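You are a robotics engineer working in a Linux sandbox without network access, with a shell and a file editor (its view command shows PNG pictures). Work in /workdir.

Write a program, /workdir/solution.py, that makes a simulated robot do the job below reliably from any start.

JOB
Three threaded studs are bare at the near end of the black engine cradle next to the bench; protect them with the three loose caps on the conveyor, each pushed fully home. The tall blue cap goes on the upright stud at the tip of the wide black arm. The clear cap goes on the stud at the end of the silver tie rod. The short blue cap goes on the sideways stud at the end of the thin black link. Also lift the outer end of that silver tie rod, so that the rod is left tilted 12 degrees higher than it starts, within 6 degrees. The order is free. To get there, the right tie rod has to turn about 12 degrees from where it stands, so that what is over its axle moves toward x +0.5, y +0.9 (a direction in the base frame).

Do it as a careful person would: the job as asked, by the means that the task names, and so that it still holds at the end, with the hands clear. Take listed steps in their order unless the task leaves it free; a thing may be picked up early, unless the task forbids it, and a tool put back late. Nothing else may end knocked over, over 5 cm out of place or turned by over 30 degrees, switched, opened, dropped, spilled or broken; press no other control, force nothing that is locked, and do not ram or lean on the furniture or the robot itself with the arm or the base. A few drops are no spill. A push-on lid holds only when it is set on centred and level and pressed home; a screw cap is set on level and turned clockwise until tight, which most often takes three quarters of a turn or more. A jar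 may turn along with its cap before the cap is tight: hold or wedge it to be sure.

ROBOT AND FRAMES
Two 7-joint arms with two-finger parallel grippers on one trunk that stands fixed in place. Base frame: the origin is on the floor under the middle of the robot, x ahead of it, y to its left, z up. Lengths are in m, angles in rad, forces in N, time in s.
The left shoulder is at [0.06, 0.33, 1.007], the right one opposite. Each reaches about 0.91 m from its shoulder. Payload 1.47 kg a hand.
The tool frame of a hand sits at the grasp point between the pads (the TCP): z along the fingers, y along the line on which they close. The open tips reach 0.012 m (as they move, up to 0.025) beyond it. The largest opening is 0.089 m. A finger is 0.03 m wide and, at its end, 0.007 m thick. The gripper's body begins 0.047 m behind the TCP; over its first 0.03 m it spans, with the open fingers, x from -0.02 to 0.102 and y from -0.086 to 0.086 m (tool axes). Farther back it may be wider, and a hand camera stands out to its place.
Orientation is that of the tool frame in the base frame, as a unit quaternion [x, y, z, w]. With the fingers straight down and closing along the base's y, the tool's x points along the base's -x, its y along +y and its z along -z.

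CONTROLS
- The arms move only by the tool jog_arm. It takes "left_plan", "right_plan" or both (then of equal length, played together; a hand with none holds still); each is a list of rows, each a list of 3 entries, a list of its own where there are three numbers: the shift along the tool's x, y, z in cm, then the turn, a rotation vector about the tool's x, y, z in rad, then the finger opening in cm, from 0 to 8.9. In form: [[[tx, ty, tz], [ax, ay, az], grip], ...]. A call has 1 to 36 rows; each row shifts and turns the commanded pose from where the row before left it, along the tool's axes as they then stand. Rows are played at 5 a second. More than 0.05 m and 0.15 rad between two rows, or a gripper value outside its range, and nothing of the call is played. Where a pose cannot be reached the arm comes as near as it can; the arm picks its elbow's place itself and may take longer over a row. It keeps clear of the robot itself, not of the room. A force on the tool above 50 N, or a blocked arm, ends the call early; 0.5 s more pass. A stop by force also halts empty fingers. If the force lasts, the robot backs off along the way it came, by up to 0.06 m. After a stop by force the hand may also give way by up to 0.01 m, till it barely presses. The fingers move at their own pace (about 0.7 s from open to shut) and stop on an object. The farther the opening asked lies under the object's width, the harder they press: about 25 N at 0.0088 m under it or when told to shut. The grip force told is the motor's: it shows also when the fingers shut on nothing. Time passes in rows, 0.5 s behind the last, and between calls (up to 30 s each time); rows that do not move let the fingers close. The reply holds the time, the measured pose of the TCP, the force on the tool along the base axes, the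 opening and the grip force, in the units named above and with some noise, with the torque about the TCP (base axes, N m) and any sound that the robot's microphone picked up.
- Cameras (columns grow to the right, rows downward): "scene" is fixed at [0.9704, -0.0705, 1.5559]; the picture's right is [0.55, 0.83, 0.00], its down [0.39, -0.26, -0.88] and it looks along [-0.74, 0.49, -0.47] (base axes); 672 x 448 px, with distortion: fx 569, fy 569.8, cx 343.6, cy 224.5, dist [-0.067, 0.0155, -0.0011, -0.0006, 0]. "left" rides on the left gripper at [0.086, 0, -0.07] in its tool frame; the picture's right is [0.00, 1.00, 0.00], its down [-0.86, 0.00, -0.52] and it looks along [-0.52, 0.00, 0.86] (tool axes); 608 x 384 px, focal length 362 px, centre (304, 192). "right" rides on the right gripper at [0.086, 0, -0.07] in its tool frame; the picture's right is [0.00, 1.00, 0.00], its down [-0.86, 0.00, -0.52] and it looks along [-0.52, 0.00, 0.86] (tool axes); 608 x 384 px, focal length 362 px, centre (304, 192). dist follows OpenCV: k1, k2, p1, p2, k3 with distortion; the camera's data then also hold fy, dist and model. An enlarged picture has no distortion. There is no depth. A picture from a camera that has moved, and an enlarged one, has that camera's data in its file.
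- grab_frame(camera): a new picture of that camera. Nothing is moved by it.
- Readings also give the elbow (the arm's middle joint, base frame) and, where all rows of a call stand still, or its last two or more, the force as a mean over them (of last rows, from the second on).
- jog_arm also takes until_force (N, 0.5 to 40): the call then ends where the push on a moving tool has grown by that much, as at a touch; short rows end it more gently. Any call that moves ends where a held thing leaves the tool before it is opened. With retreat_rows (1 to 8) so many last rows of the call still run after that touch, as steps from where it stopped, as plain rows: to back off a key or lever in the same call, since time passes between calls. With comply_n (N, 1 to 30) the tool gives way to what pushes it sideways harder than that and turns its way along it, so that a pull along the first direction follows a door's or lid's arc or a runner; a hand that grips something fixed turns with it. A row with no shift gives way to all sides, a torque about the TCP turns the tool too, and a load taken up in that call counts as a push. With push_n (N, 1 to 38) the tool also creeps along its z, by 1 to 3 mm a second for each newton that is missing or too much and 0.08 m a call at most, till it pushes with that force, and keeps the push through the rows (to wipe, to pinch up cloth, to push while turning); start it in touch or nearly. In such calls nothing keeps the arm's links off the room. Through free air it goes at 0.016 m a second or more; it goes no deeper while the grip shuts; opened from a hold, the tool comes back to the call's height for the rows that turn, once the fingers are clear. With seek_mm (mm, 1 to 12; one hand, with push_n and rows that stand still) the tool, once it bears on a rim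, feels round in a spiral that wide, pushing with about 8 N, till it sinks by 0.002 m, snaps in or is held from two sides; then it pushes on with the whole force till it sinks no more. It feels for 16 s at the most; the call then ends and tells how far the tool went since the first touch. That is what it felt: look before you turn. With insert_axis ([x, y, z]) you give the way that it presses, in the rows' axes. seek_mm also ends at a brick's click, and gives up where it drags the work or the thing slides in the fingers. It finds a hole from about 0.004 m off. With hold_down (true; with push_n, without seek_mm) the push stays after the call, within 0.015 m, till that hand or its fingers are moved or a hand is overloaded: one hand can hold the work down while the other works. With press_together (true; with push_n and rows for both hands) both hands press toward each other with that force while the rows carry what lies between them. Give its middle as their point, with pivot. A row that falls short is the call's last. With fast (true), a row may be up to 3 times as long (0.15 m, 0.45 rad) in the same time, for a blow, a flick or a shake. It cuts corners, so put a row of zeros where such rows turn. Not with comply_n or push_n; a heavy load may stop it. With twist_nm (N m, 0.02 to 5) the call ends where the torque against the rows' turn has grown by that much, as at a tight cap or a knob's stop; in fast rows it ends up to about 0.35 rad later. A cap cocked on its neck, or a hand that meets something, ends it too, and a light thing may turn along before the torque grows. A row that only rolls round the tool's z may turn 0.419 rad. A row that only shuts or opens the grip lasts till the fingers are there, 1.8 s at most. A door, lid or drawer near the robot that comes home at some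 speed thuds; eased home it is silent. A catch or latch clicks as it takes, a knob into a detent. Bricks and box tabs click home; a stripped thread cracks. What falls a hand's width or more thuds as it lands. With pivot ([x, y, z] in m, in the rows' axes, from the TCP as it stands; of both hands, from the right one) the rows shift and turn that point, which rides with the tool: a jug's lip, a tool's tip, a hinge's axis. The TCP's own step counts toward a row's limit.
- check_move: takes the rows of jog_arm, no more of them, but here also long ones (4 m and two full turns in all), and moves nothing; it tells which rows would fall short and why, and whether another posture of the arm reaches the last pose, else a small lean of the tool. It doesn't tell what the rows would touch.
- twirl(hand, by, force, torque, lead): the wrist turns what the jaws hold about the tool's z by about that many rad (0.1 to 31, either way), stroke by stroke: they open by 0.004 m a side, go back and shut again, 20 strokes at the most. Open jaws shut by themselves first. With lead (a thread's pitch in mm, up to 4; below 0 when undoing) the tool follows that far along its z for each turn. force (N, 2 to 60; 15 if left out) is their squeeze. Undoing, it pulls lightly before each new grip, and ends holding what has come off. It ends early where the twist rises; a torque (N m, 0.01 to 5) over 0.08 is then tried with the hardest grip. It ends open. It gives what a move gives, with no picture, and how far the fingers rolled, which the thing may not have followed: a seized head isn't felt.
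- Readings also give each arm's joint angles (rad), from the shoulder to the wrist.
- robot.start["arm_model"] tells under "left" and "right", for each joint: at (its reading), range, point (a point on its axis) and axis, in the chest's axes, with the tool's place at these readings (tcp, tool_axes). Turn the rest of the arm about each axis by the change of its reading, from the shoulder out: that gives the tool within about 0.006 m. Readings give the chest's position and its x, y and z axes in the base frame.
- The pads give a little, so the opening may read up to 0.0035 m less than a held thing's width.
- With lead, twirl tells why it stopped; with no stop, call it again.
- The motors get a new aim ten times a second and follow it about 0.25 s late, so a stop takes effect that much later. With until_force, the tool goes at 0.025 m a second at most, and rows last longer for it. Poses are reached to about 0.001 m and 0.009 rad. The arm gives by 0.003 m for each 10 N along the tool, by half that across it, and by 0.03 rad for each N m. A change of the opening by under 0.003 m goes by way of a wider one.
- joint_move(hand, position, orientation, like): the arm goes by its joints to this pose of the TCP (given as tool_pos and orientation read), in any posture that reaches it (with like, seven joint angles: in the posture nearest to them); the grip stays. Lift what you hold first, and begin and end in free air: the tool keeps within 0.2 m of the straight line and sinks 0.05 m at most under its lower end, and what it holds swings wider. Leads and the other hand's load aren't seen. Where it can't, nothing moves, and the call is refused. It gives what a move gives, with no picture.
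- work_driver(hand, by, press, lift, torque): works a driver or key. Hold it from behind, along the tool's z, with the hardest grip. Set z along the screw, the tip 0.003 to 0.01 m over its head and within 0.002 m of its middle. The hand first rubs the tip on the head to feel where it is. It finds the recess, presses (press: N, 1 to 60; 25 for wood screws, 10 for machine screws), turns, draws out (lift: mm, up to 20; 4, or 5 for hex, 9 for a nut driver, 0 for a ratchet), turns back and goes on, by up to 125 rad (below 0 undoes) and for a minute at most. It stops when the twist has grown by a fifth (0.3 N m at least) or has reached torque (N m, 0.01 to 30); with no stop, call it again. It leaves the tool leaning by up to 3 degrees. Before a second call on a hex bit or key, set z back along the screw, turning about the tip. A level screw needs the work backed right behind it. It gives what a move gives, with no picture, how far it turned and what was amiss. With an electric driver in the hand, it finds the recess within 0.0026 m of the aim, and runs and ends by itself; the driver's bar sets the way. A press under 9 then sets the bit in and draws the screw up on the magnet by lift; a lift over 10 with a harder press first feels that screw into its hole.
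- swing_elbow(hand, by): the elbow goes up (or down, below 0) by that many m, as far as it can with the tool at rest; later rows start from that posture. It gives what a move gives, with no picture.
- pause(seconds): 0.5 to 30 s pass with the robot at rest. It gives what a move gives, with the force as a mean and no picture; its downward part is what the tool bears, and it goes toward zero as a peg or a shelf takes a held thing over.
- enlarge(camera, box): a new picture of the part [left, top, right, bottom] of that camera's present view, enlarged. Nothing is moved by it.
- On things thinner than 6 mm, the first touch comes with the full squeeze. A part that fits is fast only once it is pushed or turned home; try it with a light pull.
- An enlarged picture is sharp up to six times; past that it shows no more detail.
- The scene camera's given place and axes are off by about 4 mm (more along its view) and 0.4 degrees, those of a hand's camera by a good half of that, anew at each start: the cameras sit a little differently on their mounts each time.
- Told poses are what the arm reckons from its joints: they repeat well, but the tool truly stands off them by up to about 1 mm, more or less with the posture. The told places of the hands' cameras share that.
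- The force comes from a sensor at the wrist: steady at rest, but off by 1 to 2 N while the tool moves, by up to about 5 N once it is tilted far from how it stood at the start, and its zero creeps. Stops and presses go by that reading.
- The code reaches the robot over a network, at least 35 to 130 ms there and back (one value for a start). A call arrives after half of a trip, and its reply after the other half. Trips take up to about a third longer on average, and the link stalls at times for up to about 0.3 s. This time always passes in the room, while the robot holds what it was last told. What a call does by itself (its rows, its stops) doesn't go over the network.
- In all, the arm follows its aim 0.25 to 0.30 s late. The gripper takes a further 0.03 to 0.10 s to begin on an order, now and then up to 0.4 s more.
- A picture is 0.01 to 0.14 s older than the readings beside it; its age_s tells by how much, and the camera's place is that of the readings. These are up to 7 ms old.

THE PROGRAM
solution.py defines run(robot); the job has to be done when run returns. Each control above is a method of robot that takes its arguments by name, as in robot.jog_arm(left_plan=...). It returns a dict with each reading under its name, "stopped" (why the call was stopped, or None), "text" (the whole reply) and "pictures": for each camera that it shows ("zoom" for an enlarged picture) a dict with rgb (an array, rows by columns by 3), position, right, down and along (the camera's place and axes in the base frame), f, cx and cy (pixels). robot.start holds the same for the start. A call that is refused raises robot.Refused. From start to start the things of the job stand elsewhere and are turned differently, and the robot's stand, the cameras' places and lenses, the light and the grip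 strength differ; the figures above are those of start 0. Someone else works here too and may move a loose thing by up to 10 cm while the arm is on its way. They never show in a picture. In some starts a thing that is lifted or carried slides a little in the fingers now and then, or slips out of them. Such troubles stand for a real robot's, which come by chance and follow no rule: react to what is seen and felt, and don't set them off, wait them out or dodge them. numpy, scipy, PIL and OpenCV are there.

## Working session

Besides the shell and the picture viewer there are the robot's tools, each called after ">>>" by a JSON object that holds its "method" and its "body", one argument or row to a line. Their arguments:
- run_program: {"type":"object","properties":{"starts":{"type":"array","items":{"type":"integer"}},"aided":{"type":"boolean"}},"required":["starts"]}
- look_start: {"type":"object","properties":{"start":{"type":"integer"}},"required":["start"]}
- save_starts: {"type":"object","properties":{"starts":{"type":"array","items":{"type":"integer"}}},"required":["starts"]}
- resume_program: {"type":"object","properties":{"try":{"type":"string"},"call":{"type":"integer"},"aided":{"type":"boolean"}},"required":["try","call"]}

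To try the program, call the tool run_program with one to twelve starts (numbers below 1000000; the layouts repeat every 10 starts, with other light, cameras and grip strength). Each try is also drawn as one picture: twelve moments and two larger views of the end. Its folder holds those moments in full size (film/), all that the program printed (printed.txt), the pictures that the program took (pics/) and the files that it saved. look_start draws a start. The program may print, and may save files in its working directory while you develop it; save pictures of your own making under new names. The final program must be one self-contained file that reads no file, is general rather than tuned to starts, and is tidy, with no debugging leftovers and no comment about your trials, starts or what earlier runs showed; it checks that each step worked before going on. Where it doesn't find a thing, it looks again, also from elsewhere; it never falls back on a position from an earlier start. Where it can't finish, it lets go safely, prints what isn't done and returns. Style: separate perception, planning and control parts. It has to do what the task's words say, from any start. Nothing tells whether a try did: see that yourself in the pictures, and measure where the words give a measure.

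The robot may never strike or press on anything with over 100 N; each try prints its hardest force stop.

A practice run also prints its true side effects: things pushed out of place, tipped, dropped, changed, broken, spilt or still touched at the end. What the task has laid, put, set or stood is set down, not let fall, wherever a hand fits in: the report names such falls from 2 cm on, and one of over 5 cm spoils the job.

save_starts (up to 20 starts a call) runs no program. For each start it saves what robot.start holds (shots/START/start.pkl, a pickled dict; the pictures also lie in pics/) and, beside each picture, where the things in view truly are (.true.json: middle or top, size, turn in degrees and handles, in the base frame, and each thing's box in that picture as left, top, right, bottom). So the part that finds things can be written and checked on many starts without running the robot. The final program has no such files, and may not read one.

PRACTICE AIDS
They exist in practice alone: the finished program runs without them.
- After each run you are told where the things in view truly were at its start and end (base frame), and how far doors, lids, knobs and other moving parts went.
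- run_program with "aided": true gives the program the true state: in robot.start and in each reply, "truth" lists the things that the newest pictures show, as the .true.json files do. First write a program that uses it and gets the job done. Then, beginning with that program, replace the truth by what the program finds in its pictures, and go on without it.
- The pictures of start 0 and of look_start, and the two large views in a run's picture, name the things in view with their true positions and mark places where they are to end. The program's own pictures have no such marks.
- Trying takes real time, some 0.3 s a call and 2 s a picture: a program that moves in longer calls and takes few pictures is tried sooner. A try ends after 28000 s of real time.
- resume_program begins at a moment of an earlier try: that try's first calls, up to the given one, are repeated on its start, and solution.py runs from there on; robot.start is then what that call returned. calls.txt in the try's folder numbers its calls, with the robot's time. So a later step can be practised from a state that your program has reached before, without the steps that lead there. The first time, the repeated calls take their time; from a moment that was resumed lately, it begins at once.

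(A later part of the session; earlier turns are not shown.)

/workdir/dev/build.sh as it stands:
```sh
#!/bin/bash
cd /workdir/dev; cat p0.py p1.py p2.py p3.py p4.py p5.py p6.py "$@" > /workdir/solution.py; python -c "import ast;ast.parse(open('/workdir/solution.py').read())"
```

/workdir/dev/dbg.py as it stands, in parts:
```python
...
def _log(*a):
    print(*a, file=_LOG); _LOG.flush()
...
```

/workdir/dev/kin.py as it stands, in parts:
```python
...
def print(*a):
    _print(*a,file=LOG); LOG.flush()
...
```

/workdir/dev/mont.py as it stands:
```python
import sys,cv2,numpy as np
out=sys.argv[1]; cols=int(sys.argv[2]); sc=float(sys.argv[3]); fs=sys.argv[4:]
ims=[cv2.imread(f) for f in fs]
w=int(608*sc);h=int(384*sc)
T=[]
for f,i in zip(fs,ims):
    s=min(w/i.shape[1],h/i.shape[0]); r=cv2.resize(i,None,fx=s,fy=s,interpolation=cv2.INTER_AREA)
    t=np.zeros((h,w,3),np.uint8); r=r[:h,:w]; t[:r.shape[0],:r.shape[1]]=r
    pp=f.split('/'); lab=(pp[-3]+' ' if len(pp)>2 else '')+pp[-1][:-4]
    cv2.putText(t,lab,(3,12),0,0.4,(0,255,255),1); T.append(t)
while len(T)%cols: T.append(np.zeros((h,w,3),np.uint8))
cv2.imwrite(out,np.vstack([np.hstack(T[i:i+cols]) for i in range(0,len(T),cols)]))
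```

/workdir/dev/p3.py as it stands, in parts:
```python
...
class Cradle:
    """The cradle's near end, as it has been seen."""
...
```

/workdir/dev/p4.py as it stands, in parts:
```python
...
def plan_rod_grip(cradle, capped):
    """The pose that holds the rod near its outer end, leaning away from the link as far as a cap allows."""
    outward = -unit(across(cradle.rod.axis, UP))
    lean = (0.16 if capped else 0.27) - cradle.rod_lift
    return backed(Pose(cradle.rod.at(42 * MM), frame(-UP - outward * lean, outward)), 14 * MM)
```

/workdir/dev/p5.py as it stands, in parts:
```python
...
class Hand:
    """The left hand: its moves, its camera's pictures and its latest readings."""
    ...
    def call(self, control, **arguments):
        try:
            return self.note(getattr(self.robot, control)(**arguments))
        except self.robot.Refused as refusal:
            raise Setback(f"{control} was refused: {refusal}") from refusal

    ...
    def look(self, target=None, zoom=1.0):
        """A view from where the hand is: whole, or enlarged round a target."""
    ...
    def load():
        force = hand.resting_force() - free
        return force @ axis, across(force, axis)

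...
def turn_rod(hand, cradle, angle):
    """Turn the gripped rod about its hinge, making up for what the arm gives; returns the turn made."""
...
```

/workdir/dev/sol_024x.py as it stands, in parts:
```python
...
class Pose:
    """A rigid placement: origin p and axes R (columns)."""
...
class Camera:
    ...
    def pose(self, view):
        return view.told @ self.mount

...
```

>>> {"method": "run_program", "body": {
  "starts": [3000,14111,25222,36333,47444,58555,69666,70777,81888,92999,403521,814276]
}}

```text
start 3000: the program ran to its end; ended at 309 s after 190 calls; force stops 0; side effects: none; picture: runs/031_start3000/film.png
truly, at the start (base frame, m): right ball joint stud middle [0.575, 0.533, 1.043], turned to -0.0 degrees (shut -180.0, open 180.0); right tie rod stud middle [0.411, 0.598, 0.954], turned to 0.0 degrees (shut -180.0, open 180.0); right link stud middle [0.278, 0.683, 0.989], turned to 0.0 degrees (shut -180.0, open 180.0); right tie rod middle [0.443, 0.674, 0.98], turned to -0.1 degrees (shut 0.0, open 20.0)
truly, at the end (base frame, m): right tie rod stud middle [0.401, 0.58, 1.001], turned to -0.0 degrees (shut -180.0, open 180.0); right link stud middle [0.278, 0.683, 0.989], turned to -0.0 degrees (shut -180.0, open 180.0); right tie rod middle [0.435, 0.659, 1.009], turned to 11.7 degrees (shut 0.0, open 20.0); tie rod cap middle [0.398, 0.567, 1.02], turned -23.0 degrees; ball joint cap middle [0.575, 0.533, 1.066], turned -90.0 degrees
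truly, parts that move: right ball joint stud turns from -180 (shut) to 180 (open) degrees: -0 at the start, -0 to -0 on the way, 0 at the end; right tie rod stud turns from -180 (shut) to 180 (open) degrees: 0 at the start, 0 to 0 on the way, -0 at the end; right link stud turns from -180 (shut) to 180 (open) degrees: 0 at the start, 0 to 0 on the way, -0 at the end; right tie rod turns from 0 (shut) to 20 (open) degrees: -0.1 at the start, -0.2 to 12.8 on the way, 11.7 at the end; right stabiliser link turns from 0 (shut) to 70 (open) degrees: -0 at the start, -0 to -0 on the way, -0 at the end; right control arm turns from 0 (shut) to 14 (open) degrees: -0.1 at the start, -0.1 to -0.1 on the way, -0.1 at the end
done: three caps are home, and the tie rod is 12.0 degrees higher

start 14111: the program ran to its end; ended at 293 s after 173 calls; force stops 0; side effects: none; picture: runs/031_start14111/film.png
truly, at the start (base frame, m): right ball joint stud middle [0.575, 0.533, 1.043], turned to -0.0 degrees (shut -180.0, open 180.0); right tie rod stud middle [0.411, 0.598, 0.954], turned to 0.0 degrees (shut -180.0, open 180.0); right link stud middle [0.278, 0.683, 0.989], turned to 0.0 degrees (shut -180.0, open 180.0); right tie rod middle [0.443, 0.674, 0.98], turned to -0.1 degrees (shut 0.0, open 20.0); sheet clip lever middle [-0.003, 0.674, 1.341], turned to -0.0 degrees (shut 0.0, open 20.0)
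truly, at the end (base frame, m): right tie rod stud middle [0.401, 0.58, 1.002], turned to -0.0 degrees (shut -180.0, open 180.0); right link stud middle [0.278, 0.683, 0.989], turned to -0.0 degrees (shut -180.0, open 180.0); right tie rod middle [0.435, 0.658, 1.01], turned to 12.1 degrees (shut 0.0, open 20.0); tie rod cap middle [0.398, 0.567, 1.022], turned -22.0 degrees; ball joint cap middle [0.575, 0.533, 1.066], turned -90.0 degrees
truly, parts that move: right ball joint stud turns from -180 (shut) to 180 (open) degrees: -0 at the start, -0 to -0 on the way, 0 at the end; right tie rod stud turns from -180 (shut) to 180 (open) degrees: 0 at the start, 0 to 0 on the way, -0 at the end; right link stud turns from -180 (shut) to 180 (open) degrees: 0 at the start, 0 to 0 on the way, -0 at the end; right tie rod turns from 0 (shut) to 20 (open) degrees: -0.1 at the start, -0.2 to 12.7 on the way, 12.1 at the end; sheet clip lever turns from 0 (shut) to 20 (open) degrees: -0 at the start, -0 to -0 on the way, -0 at the end; right stabiliser link turns from 0 (shut) to 70 (open) degrees: -0 at the start, -0 to 0.1 on the way, 0.1 at the end; right control arm turns from 0 (shut) to 14 (open) degrees: -0.1 at the start, -0.1 to -0.1 on the way, -0.1 at the end
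done: three caps are home, and the tie rod is 12.5 degrees higher

start 25222: the program ran to its end; ended at 302 s after 189 calls; force stops 0; side effects: none; picture: runs/031_start25222/film.png
truly, at the start (base frame, m): right ball joint stud middle [0.575, 0.533, 1.043], turned to -0.0 degrees (shut -180.0, open 180.0); right tie rod stud middle [0.411, 0.598, 0.954], turned to 0.0 degrees (shut -180.0, open 180.0); right link stud middle [0.278, 0.683, 0.989], turned to 0.0 degrees (shut -180.0, open 180.0); right tie rod middle [0.443, 0.674, 0.98], turned to -0.1 degrees (shut 0.0, open 20.0); right stabiliser link middle [0.398, 0.704, 1.046], turned to -0.0 degrees (shut 0.0, open 70.0); sheet clip lever middle [-0.003, 0.674, 1.341], turned to -0.0 degrees (shut 0.0, open 20.0)
truly, at the end (base frame, m): right tie rod stud middle [0.402, 0.58, 1.001], turned to -0.0 degrees (shut -180.0, open 180.0); right link stud middle [0.278, 0.683, 0.989], turned to 0.0 degrees (shut -180.0, open 180.0); right tie rod middle [0.435, 0.659, 1.009], turned to 11.7 degrees (shut 0.0, open 20.0); tie rod cap middle [0.399, 0.567, 1.02], turned -15.0 degrees; ball joint cap middle [0.575, 0.533, 1.066], turned -90.0 degrees
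truly, parts that move: right ball joint stud turns from -180 (shut) to 180 (open) degrees: -0 at the start, -0 to -0 on the way, 0 at the end; right tie rod stud turns from -180 (shut) to 180 (open) degrees: 0 at the start, 0 to 0 on the way, -0 at the end; right link stud turns from -180 (shut) to 180 (open) degrees: 0 at the start, 0 to 0 on the way, 0 at the end; right tie rod turns from 0 (shut) to 20 (open) degrees: -0.1 at the start, -0.2 to 12.8 on the way, 11.7 at the end; right stabiliser link turns from 0 (shut) to 70 (open) degrees: -0 at the start, -0 to -0 on the way, -0 at the end; sheet clip lever turns from 0 (shut) to 20 (open) degrees: -0 at the start, -0 to -0 on the way, -0 at the end; right control arm turns from 0 (shut) to 14 (open) degrees: -0.1 at the start, -0.1 to -0.1 on the way, -0.1 at the end
done: three caps are home, and the tie rod is 11.9 degrees higher

start 36333: the program ran to its end; ended at 293 s after 172 calls; force stops 0; side effects: none; picture: runs/031_start36333/film.png
truly, at the start (base frame, m): right ball joint stud middle [0.575, 0.533, 1.043], turned to -0.0 degrees (shut -180.0, open 180.0); right tie rod stud middle [0.411, 0.598, 0.954], turned to 0.0 degrees (shut -180.0, open 180.0); right link stud middle [0.278, 0.683, 0.989], turned to 0.0 degrees (shut -180.0, open 180.0); right tie rod middle [0.443, 0.674, 0.98], turned to -0.1 degrees (shut 0.0, open 20.0); sheet clip lever middle [-0.003, 0.674, 1.341], turned to -0.0 degrees (shut 0.0, open 20.0); right stabiliser link middle [0.398, 0.704, 1.046], turned to -0.0 degrees (shut 0.0, open 70.0)
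truly, at the end (base frame, m): right tie rod stud middle [0.401, 0.579, 1.003], turned to -0.0 degrees (shut -180.0, open 180.0); right link stud middle [0.278, 0.683, 0.989], turned to 0.0 degrees (shut -180.0, open 180.0); right tie rod middle [0.435, 0.658, 1.011], turned to 12.2 degrees (shut 0.0, open 20.0); tie rod cap middle [0.398, 0.566, 1.022], turned -22.0 degrees; ball joint cap middle [0.575, 0.533, 1.066], turned -90.0 degrees
truly, parts that move: right ball joint stud turns from -180 (shut) to 180 (open) degrees: -0 at the start, -0 to -0 on the way, 0 at the end; right tie rod stud turns from -180 (shut) to 180 (open) degrees: 0 at the start, 0 to 0 on the way, -0 at the end; right link stud turns from -180 (shut) to 180 (open) degrees: 0 at the start, 0 to 0 on the way, 0 at the end; right tie rod turns from 0 (shut) to 20 (open) degrees: -0.1 at the start, -0.2 to 13 on the way, 12.2 at the end; sheet clip lever turns from 0 (shut) to 20 (open) degrees: -0 at the start, -0 to -0 on the way, -0 at the end; right stabiliser link turns from 0 (shut) to 70 (open) degrees: -0 at the start, -0 to -0 on the way, 0 at the end; right control arm turns from 0 (shut) to 14 (open) degrees: -0.1 at the start, -0.1 to -0.1 on the way, -0.1 at the end
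done: three caps are home, and the tie rod is 12.5 degrees higher

start 47444: the program ran to its end; ended at 307 s after 182 calls; force stops 0; side effects: none; picture: runs/031_start47444/film.png
truly, at the start (base frame, m): right ball joint stud middle [0.575, 0.533, 1.043], turned to -0.0 degrees (shut -180.0, open 180.0); right tie rod stud middle [0.411, 0.598, 0.954], turned to 0.0 degrees (shut -180.0, open 180.0); right link stud middle [0.278, 0.683, 0.989], turned to 0.0 degrees (shut -180.0, open 180.0); right tie rod middle [0.443, 0.674, 0.98], turned to -0.1 degrees (shut 0.0, open 20.0); sheet clip lever middle [-0.003, 0.674, 1.341], turned to -0.0 degrees (shut 0.0, open 20.0); right stabiliser link middle [0.398, 0.704, 1.046], turned to -0.0 degrees (shut 0.0, open 70.0); right control arm middle [0.564, 0.725, 1.018], turned to -0.1 degrees (shut 0.0, open 14.0)
truly, at the end (base frame, m): right tie rod stud middle [0.401, 0.58, 1.001], turned to -0.0 degrees (shut -180.0, open 180.0); right link stud middle [0.278, 0.683, 0.989], turned to -0.0 degrees (shut -180.0, open 180.0); right tie rod middle [0.435, 0.659, 1.01], turned to 11.9 degrees (shut 0.0, open 20.0); tie rod cap middle [0.398, 0.567, 1.021], turned -22.0 degrees; ball joint cap middle [0.575, 0.533, 1.066], turned -90.0 degrees
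truly, parts that move: right ball joint stud turns from -180 (shut) to 180 (open) degrees: -0 at the start, -0 to -0 on the way, -0 at the end; right tie rod stud turns from -180 (shut) to 180 (open) degrees: 0 at the start, 0 to 0 on the way, -0 at the end; right link stud turns from -180 (shut) to 180 (open) degrees: 0 at the start, 0 to 0 on the way, -0 at the end; right tie rod turns from 0 (shut) to 20 (open) degrees: -0.1 at the start, -0.2 to 12.9 on the way, 11.9 at the end; sheet clip lever turns from 0 (shut) to 20 (open) degrees: -0 at the start, -0 to -0 on the way, -0 at the end; right stabiliser link turns from 0 (shut) to 70 (open) degrees: -0 at the start, -0 to -0 on the way, -0 at the end; right control arm turns from 0 (shut) to 14 (open) degrees: -0.1 at the start, -0.1 to -0.1 on the way, -0.1 at the end
done: three caps are home, and the tie rod is 12.2 degrees higher

start 58555: the program ran to its end; ended at 296 s after 171 calls; force stops 0; side effects: none; picture: runs/031_start58555/film.png
truly, at the start (base frame, m): right ball joint stud middle [0.575, 0.533, 1.043], turned to -0.0 degrees (shut -180.0, open 180.0); right tie rod stud middle [0.411, 0.598, 0.954], turned to 0.0 degrees (shut -180.0, open 180.0); right link stud middle [0.278, 0.683, 0.989], turned to 0.0 degrees (shut -180.0, open 180.0); right tie rod middle [0.443, 0.674, 0.98], turned to -0.1 degrees (shut 0.0, open 20.0); sheet clip lever middle [-0.003, 0.674, 1.341], turned to -0.0 degrees (shut 0.0, open 20.0); right stabiliser link middle [0.398, 0.704, 1.046], turned to -0.0 degrees (shut 0.0, open 70.0)
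truly, at the end (base frame, m): right tie rod stud middle [0.401, 0.58, 1.002], turned to -0.0 degrees (shut -180.0, open 180.0); right link stud middle [0.278, 0.683, 0.989], turned to 0.0 degrees (shut -180.0, open 180.0); right tie rod middle [0.435, 0.658, 1.01], turned to 12.1 degrees (shut 0.0, open 20.0); tie rod cap middle [0.397, 0.567, 1.022], turned -23.0 degrees; ball joint cap middle [0.575, 0.533, 1.066], turned -90.0 degrees
truly, parts that move: right ball joint stud turns from -180 (shut) to 180 (open) degrees: -0 at the start, -0 to -0 on the way, -0 at the end; right tie rod stud turns from -180 (shut) to 180 (open) degrees: 0 at the start, 0 to 0 on the way, -0 at the end; right link stud turns from -180 (shut) to 180 (open) degrees: 0 at the start, 0 to 0 on the way, 0 at the end; right tie rod turns from 0 (shut) to 20 (open) degrees: -0.1 at the start, -0.2 to 12.9 on the way, 12.1 at the end; sheet clip lever turns from 0 (shut) to 20 (open) degrees: -0 at the start, -0 to -0 on the way, -0 at the end; right stabiliser link turns from 0 (shut) to 70 (open) degrees: -0 at the start, -0 to -0 on the way, -0 at the end; right control arm turns from 0 (shut) to 14 (open) degrees: -0.1 at the start, -0.1 to -0.1 on the way, -0.1 at the end
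done: three caps are home, and the tie rod is 12.5 degrees higher

start 69666: the program ran to its end; ended at 307 s after 193 calls; force stops 0; side effects: none; picture: runs/031_start69666/film.png
truly, at the start (base frame, m): right ball joint stud middle [0.575, 0.483, 1.043], turned to -0.0 degrees (shut -180.0, open 180.0); right tie rod stud middle [0.411, 0.548, 0.954], turned to 0.0 degrees (shut -180.0, open 180.0); right link stud middle [0.278, 0.633, 0.989], turned to 0.0 degrees (shut -180.0, open 180.0); right tie rod middle [0.443, 0.624, 0.98], turned to -0.1 degrees (shut 0.0, open 20.0); sheet clip lever middle [-0.003, 0.624, 1.341], turned to -0.0 degrees (shut 0.0, open 20.0); right stabiliser link middle [0.398, 0.654, 1.046], turned to -0.0 degrees (shut 0.0, open 70.0)
truly, at the end (base frame, m): right ball joint stud middle [0.575, 0.483, 1.043], turned to 0.0 degrees (shut -180.0, open 180.0); right tie rod stud middle [0.401, 0.53, 1.001], turned to -0.0 degrees (shut -180.0, open 180.0); right link stud middle [0.278, 0.633, 0.989], turned to 0.0 degrees (shut -180.0, open 180.0); right tie rod middle [0.435, 0.609, 1.01], turned to 11.8 degrees (shut 0.0, open 20.0); tie rod cap middle [0.398, 0.517, 1.021], turned -37.0 degrees; ball joint cap middle [0.575, 0.483, 1.066], turned -90.0 degrees
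truly, parts that move: right ball joint stud turns from -180 (shut) to 180 (open) degrees: -0 at the start, -0 to -0 on the way, 0 at the end; right tie rod stud turns from -180 (shut) to 180 (open) degrees: 0 at the start, 0 to 0 on the way, -0 at the end; right link stud turns from -180 (shut) to 180 (open) degrees: 0 at the start, 0 to 0 on the way, 0 at the end; right tie rod turns from 0 (shut) to 20 (open) degrees: -0.1 at the start, -0.2 to 12.9 on the way, 11.8 at the end; sheet clip lever turns from 0 (shut) to 20 (open) degrees: -0 at the start, -0 to -0 on the way, -0 at the end; right stabiliser link turns from 0 (shut) to 70 (open) degrees: -0 at the start, -0 to -0 on the way, -0 at the end; right control arm turns from 0 (shut) to 14 (open) degrees: -0.1 at the start, -0.1 to -0.1 on the way, -0.1 at the end
done: three caps are home, and the tie rod is 12.1 degrees higher

start 70777: the program ran to its end; ended at 301 s after 189 calls; force stops 0; side effects: none; picture: runs/031_start70777/film.png
truly, at the start (base frame, m): right ball joint stud middle [0.575, 0.483, 1.043], turned to -0.0 degrees (shut -180.0, open 180.0); right tie rod stud middle [0.411, 0.548, 0.954], turned to 0.0 degrees (shut -180.0, open 180.0); right link stud middle [0.278, 0.633, 0.989], turned to 0.0 degrees (shut -180.0, open 180.0); right tie rod middle [0.443, 0.624, 0.98], turned to -0.1 degrees (shut 0.0, open 20.0); sheet clip lever middle [-0.003, 0.624, 1.341], turned to -0.0 degrees (shut 0.0, open 20.0)
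truly, at the end (base frame, m): right tie rod stud middle [0.402, 0.53, 1.001], turned to -0.0 degrees (shut -180.0, open 180.0); right link stud middle [0.278, 0.633, 0.989], turned to 0.0 degrees (shut -180.0, open 180.0); right tie rod middle [0.435, 0.609, 1.009], turned to 11.7 degrees (shut 0.0, open 20.0); tie rod cap middle [0.399, 0.517, 1.02], turned -22.0 degrees; ball joint cap middle [0.575, 0.483, 1.066], turned -90.0 degrees
truly, parts that move: right ball joint stud turns from -180 (shut) to 180 (open) degrees: -0 at the start, -0 to -0 on the way, -0 at the end; right tie rod stud turns from -180 (shut) to 180 (open) degrees: 0 at the start, 0 to 0 on the way, -0 at the end; right link stud turns from -180 (shut) to 180 (open) degrees: 0 at the start, 0 to 0 on the way, 0 at the end; right tie rod turns from 0 (shut) to 20 (open) degrees: -0.1 at the start, -0.2 to 12.9 on the way, 11.7 at the end; sheet clip lever turns from 0 (shut) to 20 (open) degrees: -0 at the start, -0 to -0 on the way, -0 at the end; right stabiliser link turns from 0 (shut) to 70 (open) degrees: -0 at the start, -0 to -0 on the way, -0 at the end; right control arm turns from 0 (shut) to 14 (open) degrees: -0.1 at the start, -0.1 to -0.1 on the way, -0.1 at the end
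done: three caps are home, and the tie rod is 12.0 degrees higher

start 81888: the program ran to its end; ended at 307 s after 186 calls; force stops 0; side effects: none; picture: runs/031_start81888/film.png
truly, at the start (base frame, m): right ball joint stud middle [0.575, 0.533, 1.043], turned to -0.0 degrees (shut -180.0, open 180.0); right tie rod stud middle [0.411, 0.598, 0.954], turned to 0.0 degrees (shut -180.0, open 180.0); right link stud middle [0.278, 0.683, 0.989], turned to 0.0 degrees (shut -180.0, open 180.0); right tie rod middle [0.443, 0.674, 0.98], turned to -0.1 degrees (shut 0.0, open 20.0); right stabiliser link middle [0.398, 0.704, 1.046], turned to -0.0 degrees (shut 0.0, open 70.0); flange nut middle [0.433, 1.045, 1.14], turned -90.0 degrees; right control arm middle [0.564, 0.725, 1.018], turned to -0.1 degrees (shut 0.0, open 14.0)
truly, at the end (base frame, m): right tie rod stud middle [0.401, 0.58, 1.0], turned to 0.0 degrees (shut -180.0, open 180.0); right link stud middle [0.278, 0.683, 0.989], turned to 0.0 degrees (shut -180.0, open 180.0); right tie rod middle [0.435, 0.659, 1.009], turned to 11.6 degrees (shut 0.0, open 20.0); tie rod cap middle [0.398, 0.567, 1.02], turned -22.0 degrees; ball joint cap middle [0.575, 0.533, 1.066], turned -90.0 degrees
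truly, parts that move: right ball joint stud turns from -180 (shut) to 180 (open) degrees: -0 at the start, -0 to -0 on the way, 0 at the end; right tie rod stud turns from -180 (shut) to 180 (open) degrees: 0 at the start, 0 to 0 on the way, 0 at the end; right link stud turns from -180 (shut) to 180 (open) degrees: 0 at the start, 0 to 0 on the way, 0 at the end; right tie rod turns from 0 (shut) to 20 (open) degrees: -0.1 at the start, -0.2 to 12.8 on the way, 11.6 at the end; right stabiliser link turns from 0 (shut) to 70 (open) degrees: -0 at the start, -0 to -0 on the way, -0 at the end; right control arm turns from 0 (shut) to 14 (open) degrees: -0.1 at the start, -0.1 to -0.1 on the way, -0.1 at the end
done: three caps are home, and the tie rod is 11.9 degrees higher

start 92999: the program ran to its end; ended at 412 s after 261 calls; force stops 0; side effects: none; picture: runs/031_start92999/film.png
truly, at the start (base frame, m): right ball joint stud middle [0.575, 0.533, 1.043], turned to -0.0 degrees (shut -180.0, open 180.0); right tie rod stud middle [0.411, 0.598, 0.954], turned to 0.0 degrees (shut -180.0, open 180.0); right link stud middle [0.278, 0.683, 0.989], turned to 0.0 degrees (shut -180.0, open 180.0); right tie rod middle [0.443, 0.674, 0.98], turned to -0.1 degrees (shut 0.0, open 20.0); sheet clip lever middle [-0.003, 0.674, 1.341], turned to -0.0 degrees (shut 0.0, open 20.0)
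truly, at the end (base frame, m): right tie rod stud middle [0.399, 0.584, 0.995], turned to -0.0 degrees (shut -180.0, open 180.0); right link stud middle [0.278, 0.683, 0.989], turned to 0.0 degrees (shut -180.0, open 180.0); right tie rod middle [0.433, 0.661, 1.006], turned to 10.4 degrees (shut 0.0, open 20.0); ball joint cap middle [0.575, 0.533, 1.066], turned -78.0 degrees; tie rod cap middle [0.395, 0.57, 1.014], turned -28.0 degrees
truly, parts that move: right ball joint stud turns from -180 (shut) to 180 (open) degrees: -0 at the start, -0 to -0 on the way, 0 at the end; right tie rod stud turns from -180 (shut) to 180 (open) degrees: 0 at the start, 0 to 0 on the way, -0 at the end; right link stud turns from -180 (shut) to 180 (open) degrees: 0 at the start, 0 to 0 on the way, 0 at the end; right tie rod turns from 0 (shut) to 20 (open) degrees: -0.1 at the start, -0.2 to 11.4 on the way, 10.4 at the end; sheet clip lever turns from 0 (shut) to 20 (open) degrees: -0 at the start, -0 to -0 on the way, -0 at the end; right stabiliser link turns from 0 (shut) to 70 (open) degrees: -0 at the start, -0 to -0 on the way, 0 at the end; right control arm turns from 0 (shut) to 14 (open) degrees: -0.1 at the start, -0.1 to -0.1 on the way, -0.1 at the end
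lifting the tie rod: it does not stay where it is put
done: three caps are home, and the tie rod is 10.7 degrees higher

start 403521: the program ran to its end; ended at 306 s after 183 calls; force stops 0; side effects: none; picture: runs/031_start403521/film.png
truly, at the start (base frame, m): right ball joint stud middle [0.575, 0.533, 1.043], turned to -0.0 degrees (shut -180.0, open 180.0); right tie rod stud middle [0.411, 0.598, 0.954], turned to 0.0 degrees (shut -180.0, open 180.0); right link stud middle [0.278, 0.683, 0.989], turned to 0.0 degrees (shut -180.0, open 180.0); right tie rod middle [0.443, 0.674, 0.98], turned to -0.1 degrees (shut 0.0, open 20.0)
truly, at the end (base frame, m): right tie rod stud middle [0.401, 0.58, 1.001], turned to -0.0 degrees (shut -180.0, open 180.0); right link stud middle [0.278, 0.683, 0.989], turned to -0.0 degrees (shut -180.0, open 180.0); right tie rod middle [0.435, 0.659, 1.01], turned to 11.8 degrees (shut 0.0, open 20.0); tie rod cap middle [0.398, 0.567, 1.021], turned -22.0 degrees; ball joint cap middle [0.575, 0.533, 1.066], turned -90.0 degrees
truly, parts that move: right ball joint stud turns from -180 (shut) to 180 (open) degrees: -0 at the start, -0 to -0 on the way, -0 at the end; right tie rod stud turns from -180 (shut) to 180 (open) degrees: 0 at the start, 0 to 0 on the way, -0 at the end; right link stud turns from -180 (shut) to 180 (open) degrees: 0 at the start, 0 to 0 on the way, -0 at the end; right tie rod turns from 0 (shut) to 20 (open) degrees: -0.1 at the start, -0.2 to 13 on the way, 11.8 at the end; right stabiliser link turns from 0 (shut) to 70 (open) degrees: -0 at the start, -0 to 0.1 on the way, 0 at the end; right control arm turns from 0 (shut) to 14 (open) degrees: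 -0.1 at the start, -0.1 to -0.1 on the way, -0.1 at the end
done: three caps are home, and the tie rod is 12.0 degrees higher

start 814276: the program ran to its end; ended at 288 s after 181 calls; force stops 0; side effects: none; picture: runs/031_start814276/film.png
truly, at the start (base frame, m): right ball joint stud middle [0.575, 0.483, 1.043], turned to -0.0 degrees (shut -180.0, open 180.0); right tie rod stud middle [0.411, 0.548, 0.954], turned to 0.0 degrees (shut -180.0, open 180.0); right link stud middle [0.278, 0.633, 0.989], turned to 0.0 degrees (shut -180.0, open 180.0); right tie rod middle [0.443, 0.624, 0.98], turned to -0.1 degrees (shut 0.0, open 20.0); right stabiliser link middle [0.398, 0.654, 1.046], turned to -0.0 degrees (shut 0.0, open 70.0)
truly, at the end (base frame, m): right tie rod stud middle [0.401, 0.53, 1.002], turned to 0.0 degrees (shut -180.0, open 180.0); right link stud middle [0.278, 0.633, 0.989], turned to 0.0 degrees (shut -180.0, open 180.0); right tie rod middle [0.435, 0.608, 1.01], turned to 12.1 degrees (shut 0.0, open 20.0); tie rod cap middle [0.398, 0.517, 1.022], turned -23.0 degrees; ball joint cap middle [0.575, 0.483, 1.066], turned -90.0 degrees
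truly, parts that move: right ball joint stud turns from -180 (shut) to 180 (open) degrees: -0 at the start, -0 to -0 on the way, 0 at the end; right tie rod stud turns from -180 (shut) to 180 (open) degrees: 0 at the start, 0 to 0 on the way, 0 at the end; right link stud turns from -180 (shut) to 180 (open) degrees: 0 at the start, 0 to 0 on the way, 0 at the end; right tie rod turns from 0 (shut) to 20 (open) degrees: -0.1 at the start, -0.2 to 13 on the way, 12.1 at the end; right stabiliser link turns from 0 (shut) to 70 (open) degrees: -0 at the start, -0 to -0 on the way, -0 at the end; right control arm turns from 0 (shut) to 14 (open) degrees: -0.1 at the start, -0.1 to -0.1 on the way, -0.1 at the end
done: three caps are home, and the tie rod is 12.5 degrees higher
```

```bash
cd /workdir; awk '$1>=70 && $1<=190{printf "%s:%s:%s ", $1,int($2),substr($4,1,3)} END{print ""}' runs/031_start92999/calls.txt | fold -w 220; ls runs/031_start92999/pics | grep png | tr '\n' ' '; python dev/mont.py /tmp/m.png 6 0.42 $(ls runs/031_start92999/pics/*.png | tail -n +22 | head -24)
```

```text
70:129:jog 71:130:jog 72:131:jog 73:132:jog 74:134:joi 75:135:jog 76:135:enl 77:136:jog 78:139:joi 79:140:jog 80:140:enl 81:141:jog 82:142:jog 83:147:joi 84:149:jog 85:150:jog 86:151:pau 87:153:jog 88:154:jog 89:158:jog 
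90:159:jog 91:160:jog 92:162:jog 93:163:jog 94:165:jog 95:168:joi 96:169:jog 97:169:enl 98:170:jog 99:173:joi 100:173:jog 101:174:enl 102:175:jog 103:176:jog 104:181:joi 105:182:jog 106:183:jog 107:185:pau 108:187:jog 10
9:188:jog 110:189:jog 111:191:jog 112:192:jog 113:193:jog 114:195:jog 115:196:jog 116:199:joi 117:200:jog 118:200:enl 119:201:jog 120:204:joi 121:205:jog 122:205:enl 123:206:jog 124:207:jog 125:212:joi 126:213:jog 127:21
5:jog 128:216:pau 129:218:jog 130:219:jog 131:221:jog 132:222:jog 133:224:jog 134:225:jog 135:226:jog 136:227:jog 137:228:jog 138:232:joi 139:232:jog 140:232:enl 141:233:jog 142:236:joi 143:237:jog 144:237:enl 145:239:jo
g 146:239:jog 147:244:joi 148:246:jog 149:247:jog 150:248:pau 151:251:jog 152:252:jog 153:253:jog 154:254:jog 155:256:jog 156:257:jog 157:258:jog 158:260:jog 159:263:joi 160:264:jog 161:264:enl 162:265:jog 163:268:joi 16
4:269:jog 165:269:enl 166:270:jog 167:272:joi 168:273:jog 169:274:gra 170:274:jog 171:276:joi 172:276:gra 173:279:joi 174:279:gra 175:287:jog 176:289:joi 177:290:jog 178:290:enl 179:292:jog 180:293:pau 181:295:jog 182:29
6:jog 183:298:jog 184:298:enl 185:301:jog 186:303:joi 187:304:jog 188:304:enl 189:306:jog 190:306:enl 
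000_left.png 000_right.png 000_scene.png 003_left.png 007_left.png 011_zoom.png 016_zoom.png 019_zoom.png 022_zoom.png 025_zoom.png 030_zoom.png 036_zoom.png 041_zoom.png 046_zoom.png 051_zoom.png 057_left.png 060_left.png 062_left.png 068_zoom.png 075_zoom.png 080_zoom.png 093_zoom.png 098_zoom.png 118_zoom.png 122_zoom.png 141_zoom.png 146_zoom.png 166_zoom.png 171_zoom.png 190_zoom.png 194_zoom.png 198_left.png 201_left.png 204_left.png 208_zoom.png 215_zoom.png 219_zoom.png 221_zoom.png 234_zoom.png 241_zoom.png 245_zoom.png 274_zoom.png 278_zoom.png 283_zoom.png 287_zoom.png 291_zoom.png 296_zoom.png 
```

View /tmp/m.png

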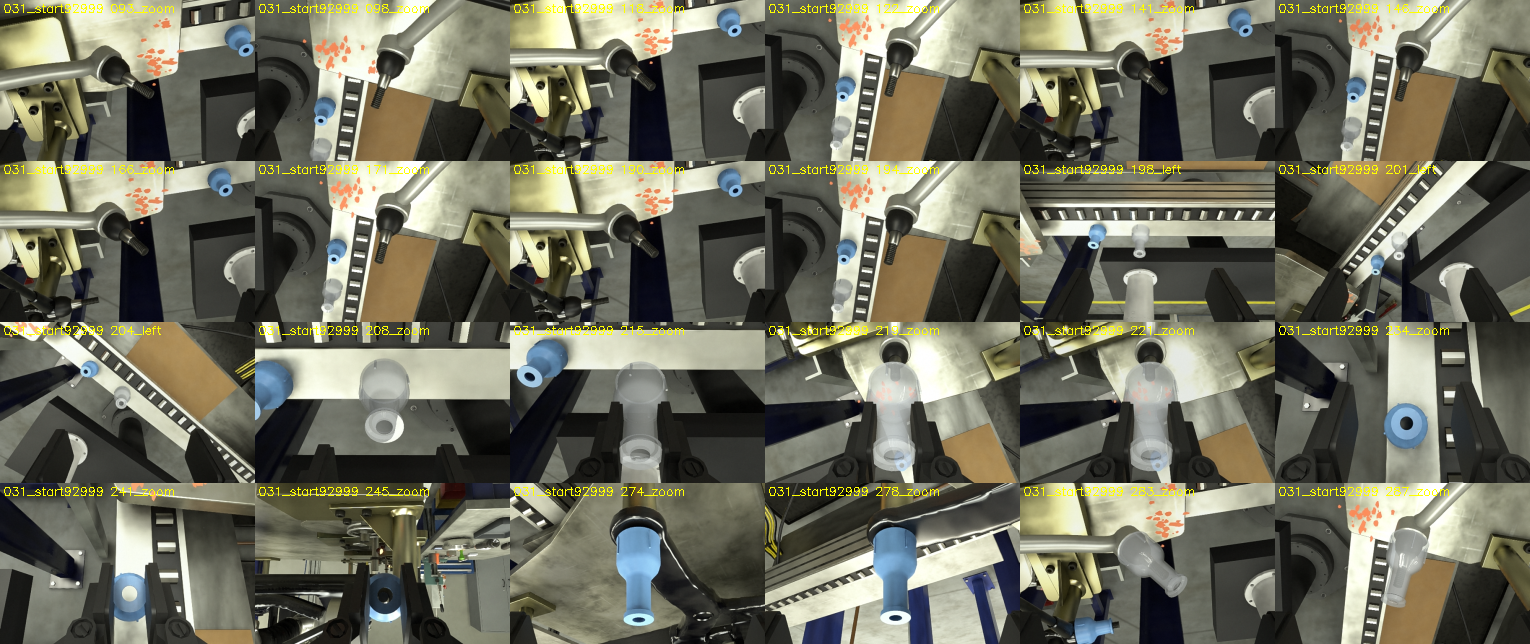

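```bash
cd /workdir; cat > dev/x8.py <<'E'


def run(robot):
    hand = Hand(robot, None); hand.grip = 0.0
    _log('start', hand.pose.p, hand.pose.R.round(3).tolist(), hand.force, hand.opening, hand.joints, robot.start['left_elbow'])
    cradle = Cradle(Pose(np.array([0.5755, 0.5328, 1.027])))
    _log('plan', plan_rod_grip(cradle, False).p)
    _log(np.degrees(turn_rod(hand, cradle, np.radians(13))))
    r = hand.call('pause', seconds=0.5); _log(r['text'][:900])
    hand.look()
    for cam in ('scene',): robot.grab_frame(camera=cam)
E
dev/build.sh dbg.py x8.py; grep -n -A20 "JOB lift_rod" runs/028_start48221/log.txt | tail -3 | cut -c1-150;  grep -A12 "SEE measure_rod" runs/028_start48221/log.txt | head -13 | sed -E 's/s\[0.3.*//' | cut -c1-150
```

```text
108-  87 t164.8 jog_a4u [0.4295 0.6444 0.9738] F [ 0.7  0.1 -0.1] w 0.05    -0.1 b[0.575,0.533,1.066]0 s[0.327,0.42,0.799]0 t[0.327,0.32,0.811]0
109-  88 t166.0 jog_a1 [0.4291 0.6439 0.9735] F [ 1.1  0.1 -0.1] w 0.018    -0.2 b[0.575,0.533,1.066]0 s[0.327,0.42,0.799]0 t[0.327,0.32,0.811]0
110-  89 t169.0 jog_a12 [0.4216 0.6298 1.0076] F [  9.2   9.5 -12.6] w 0.018    10.8 b[0.575,0.533,1.066]0 s[0.327,0.42,0.799]0 t[0.327,0.32,0.811]0
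SEE measure_rod  True sup [0.83] lift -0.1 0.4s
  81 t153.0 jog_a1 [0.4007 0.639  1.1349] F [ 0.7 -0.3  0.2] w 0.05    -0.1 b[0.575,0.533,1.066]0 
  82 t154.0 jog_a2 [0.4014 0.6392 1.1966] F [ 0.8 -0.2  0. ] w 0.05    -0.1 b[0.575,0.533,1.066]0
  83 t158.9 joint0 [0.4201 0.6221 1.1973] F [ 0.3 -0.4 -0.1] w 0.05 [-0.6 -0.2 -0.   1.6 -0.1  1.4 -2.6]   -0.1 b[0.575,0.533,1.066]0
  84 t160.3 jog_a4 [0.4196 0.6227 1.0608] F [ 0.2 -0.6  0.3] w 0.05    -0.1 b[0.575,0.533,1.066]0 
  85 t161.5 jog_a3 [0.4252 0.6346 1.0124] F [ 0.4 -0.4  0. ] w 0.05    -0.1 b[0.575,0.533,1.066]0 
  86 t162.6 pause0 [0.4251 0.6343 1.0125] F [ 0.5 -0.3 -0.1] w 0.05    -0.1 b[0.575,0.533,1.066]0 
  87 t164.8 jog_a4u [0.4295 0.6444 0.9738] F [ 0.7  0.1 -0.1] w 0.05    -0.1 b[0.575,0.533,1.066]0 
  88 t166.0 jog_a1 [0.4291 0.6439 0.9735] F [ 1.1  0.1 -0.1] w 0.018    -0.2 b[0.575,0.533,1.066]0 
  89 t169.0 jog_a12 [0.4216 0.6298 1.0076] F [  9.2   9.5 -12.6] w 0.018    10.8 b[0.575,0.533,1.066]0 
  90 t170.2 jog_a3 [0.4204 0.6277 1.0141] F [  9.1   8.2 -13.6] w 0.018    12.8 b[0.575,0.533,1.066]0 
JOB let_go
  91 t172.3 jog_a1 [0.4203 0.6277 1.0141] F [ 0.4 -0.2  0.4] w 0.0496    12.8 b[0.575,0.533,1.066]0 
```

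>>> {"method": "resume_program", "body": {
  "try": "031_start92999",
  "call": 88,
  "aided": true
}}

```text
start 92999: the program ran to its end; ended at 161 s after 5 calls; force stops 0; side effects: right tie rod is still touched; picture: runs/032_start92999/film.png
truly, at the start (base frame, m): right ball joint stud middle [0.575, 0.533, 1.043], turned to -0.0 degrees (shut -180.0, open 180.0); right tie rod stud middle [0.411, 0.598, 0.954], turned to 0.0 degrees (shut -180.0, open 180.0); right link stud middle [0.278, 0.683, 0.989], turned to 0.0 degrees (shut -180.0, open 180.0); right tie rod middle [0.443, 0.674, 0.98], turned to -0.1 degrees (shut 0.0, open 20.0); sheet clip lever middle [-0.003, 0.674, 1.341], turned to -0.0 degrees (shut 0.0, open 20.0)
truly, at the end (base frame, m): right tie rod stud middle [0.4, 0.582, 0.996], turned to -0.0 degrees (shut -180.0, open 180.0); right link stud middle [0.278, 0.683, 0.989], turned to 0.0 degrees (shut -180.0, open 180.0); right tie rod middle [0.435, 0.66, 1.007], turned to 10.6 degrees (shut 0.0, open 20.0); right stabiliser link middle [0.398, 0.704, 1.046], turned to -0.0 degrees (shut 0.0, open 70.0); right control arm middle [0.564, 0.725, 1.018], turned to -0.1 degrees (shut 0.0, open 14.0); ball joint cap middle [0.575, 0.533, 1.066], turned -78.0 degrees; short link cap middle [0.327, 0.42, 0.799], turned -90.0 degrees; tie rod cap middle [0.327, 0.32, 0.811], turned -90.0 degrees
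truly, parts that move: right ball joint stud turns from -180 (shut) to 180 (open) degrees: -0 at the start, -0 to -0 on the way, 0 at the end; right tie rod stud turns from -180 (shut) to 180 (open) degrees: 0 at the start, 0 to 0 on the way, -0 at the end; right link stud turns from -180 (shut) to 180 (open) degrees: 0 at the start, 0 to 0 on the way, 0 at the end; right tie rod turns from 0 (shut) to 20 (open) degrees: -0.1 at the start, -0.2 to 10.6 on the way, 10.6 at the end; sheet clip lever turns from 0 (shut) to 20 (open) degrees: -0 at the start, -0 to -0 on the way, -0 at the end; right stabiliser link turns from 0 (shut) to 70 (open) degrees: -0 at the start, -0 to -0 on the way, -0 at the end; right control arm turns from 0 (shut) to 14 (open) degrees: -0.1 at the start, -0.1 to -0.1 on the way, -0.1 at the end
```

```bash
cd /workdir; cp dev/sol_031.py solution.py; sed -E 's/[sbt]\[0\.[0-9].*//' runs/032_start92999/log.txt | cut -c1-420; ls runs/032_start92999/pics; python dev/mont.py /tmp/m.png 2 1.1 $(ls runs/032_start92999/pics/*.png | tail -2)
```

```text
start [0.4284 0.6423 0.9731] [[-0.399, -0.911, 0.102], [-0.878, 0.412, 0.245], [-0.265, 0.008, -0.964]] [ 0.7 -0.5  0.2] 0.018 [-0.651 -0.117 -0.005  2.225 -0.183  0.806 -2.541] [0.074, 0.341, 1.304]
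plan [0.4292 0.644  0.974 ]
  2 t157.9 jog_a12 [0.4201 0.628  1.0071] F [  7.1   6.4 -12.7] w 0.018    9.9 
  3 t159.2 jog_a3 [0.418  0.6251 1.0151] F [  3.8   2.4 -10.3] w 0.018    10.6 
13.345570906563449
  4 t160.3 pause0 [0.418  0.6251 1.0152] F [  3.9   2.5 -10.4] w 0.018    10.6 
t: 160.3
left_tool_pos: [0.418, 0.6251, 1.0152]
left_orientation: [-0.542, 0.84, 0.009, -0.01]
left_ft_force: [3.9, 2.5, -10.4]
left_mean force: [3.98, 2.44, -10.46]
left_wrist_torque: [0.02, 0.04, -0.19]
left_gripper_width: 0.018
left_grip_force: 20.7
left_joint angles: [-0.642, -0.033, -0.037, 1.936, -0.023, 1.257, -2.667]
left_elbow: [0.093, 0.357, 1.302]
right_tool_pos: [0.2802, -0.1496, 1.3497]
right_orientation: [0.0, 1.0, 0.0, 0.0]
right_ft_force: [-0.1, 0.0, 0.3]
right_mean force: [-0.09, -0.02, 0.33]
right_wrist_torque: [-0.01, -0.03, 0.0]
right_gripper_width: 0.0888
right_grip_force: 0.1
right_joint angles: [0.674, -0.133, 0.01, 0.942, 0.002, 2.33, -2.457]
right_elbow: [0.07, -0.3212, 1.3042]
chest position: [0.0002, 0.0004, 1.0071]
chest axes: [[1.0, 0.0, -0.0003], [0.0, 1.0, -0.0003], [0.0003, 0.0003, 1.0]]
  5 t160.3 grab_frame 
113_left.json
113_left.png
114_scene.json
114_scene.png
```

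View /tmp/m.png

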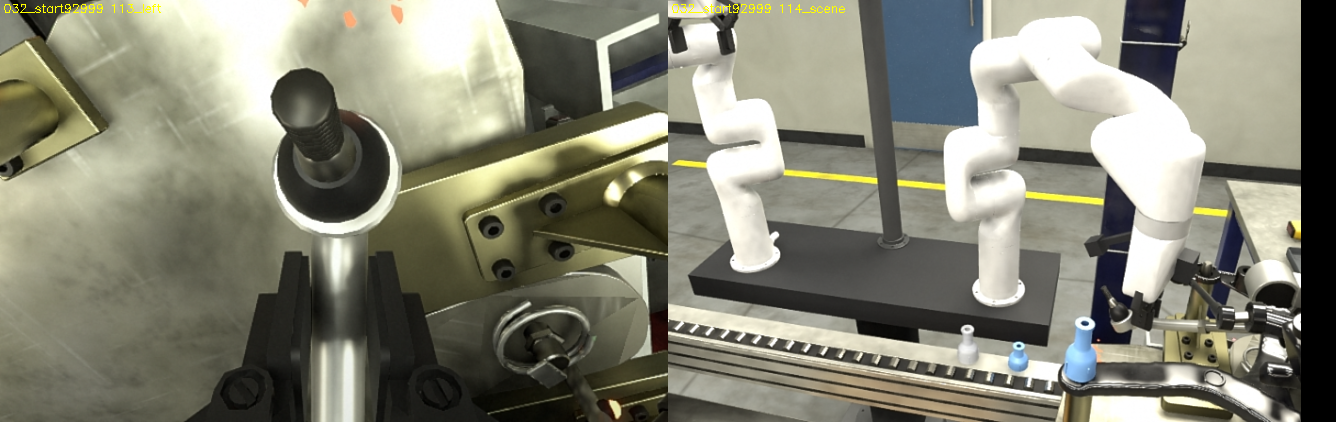

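```bash
cd /workdir; python dev/mont.py /tmp/m.png 2 1.2 runs/031_start92999/pics/003_left.png runs/031_start92999/pics/007_left.png; cat runs/031_start92999/pics/003_left.json runs/031_start92999/pics/007_left.json; python - <<'E'
import json,glob
for f in glob.glob('/workdir/shots/0/pics/*scene*.true.json')+glob.glob('/workdir/shots/0/*scene*.true.json'):
    for t in json.load(open(f)) if isinstance(json.load(open(f)),list) else json.load(open(f)).get('things',[]):
        if 'control arm' in t['name'] or t['name']=='right tie rod': print(t)
E
```

```text
{"position": [0.3256, 0.352, 1.3841], "right": [-0.9385, 0.3453, 0.0011], "down": [0.2843, 0.7705, 0.5705], "along": [0.1961, 0.5357, -0.8213], "f": 361.8, "cx": 304.0, "cy": 192.0, "age_s": 0.045}{"position": [0.4892, 0.6934, 1.3965], "right": [0.7655, -0.6434, 0.0013], "down": [-0.6221, -0.7395, 0.2572], "along": [-0.1645, -0.1977, -0.9664], "f": 361.8, "cx": 304.0, "cy": 192.0, "age_s": 0.02}{'name': 'right tie rod', 'centre': [0.443, 0.674, 0.98], 'moves': 'turns', 'axis': [-0.88, 0.48, 0.0], 'pivot': [0.505, 0.795, 1.077], 'now': -0.1, 'shut_open': [0.0, 20.0], 'box': [477, 242, 590, 316]}
```

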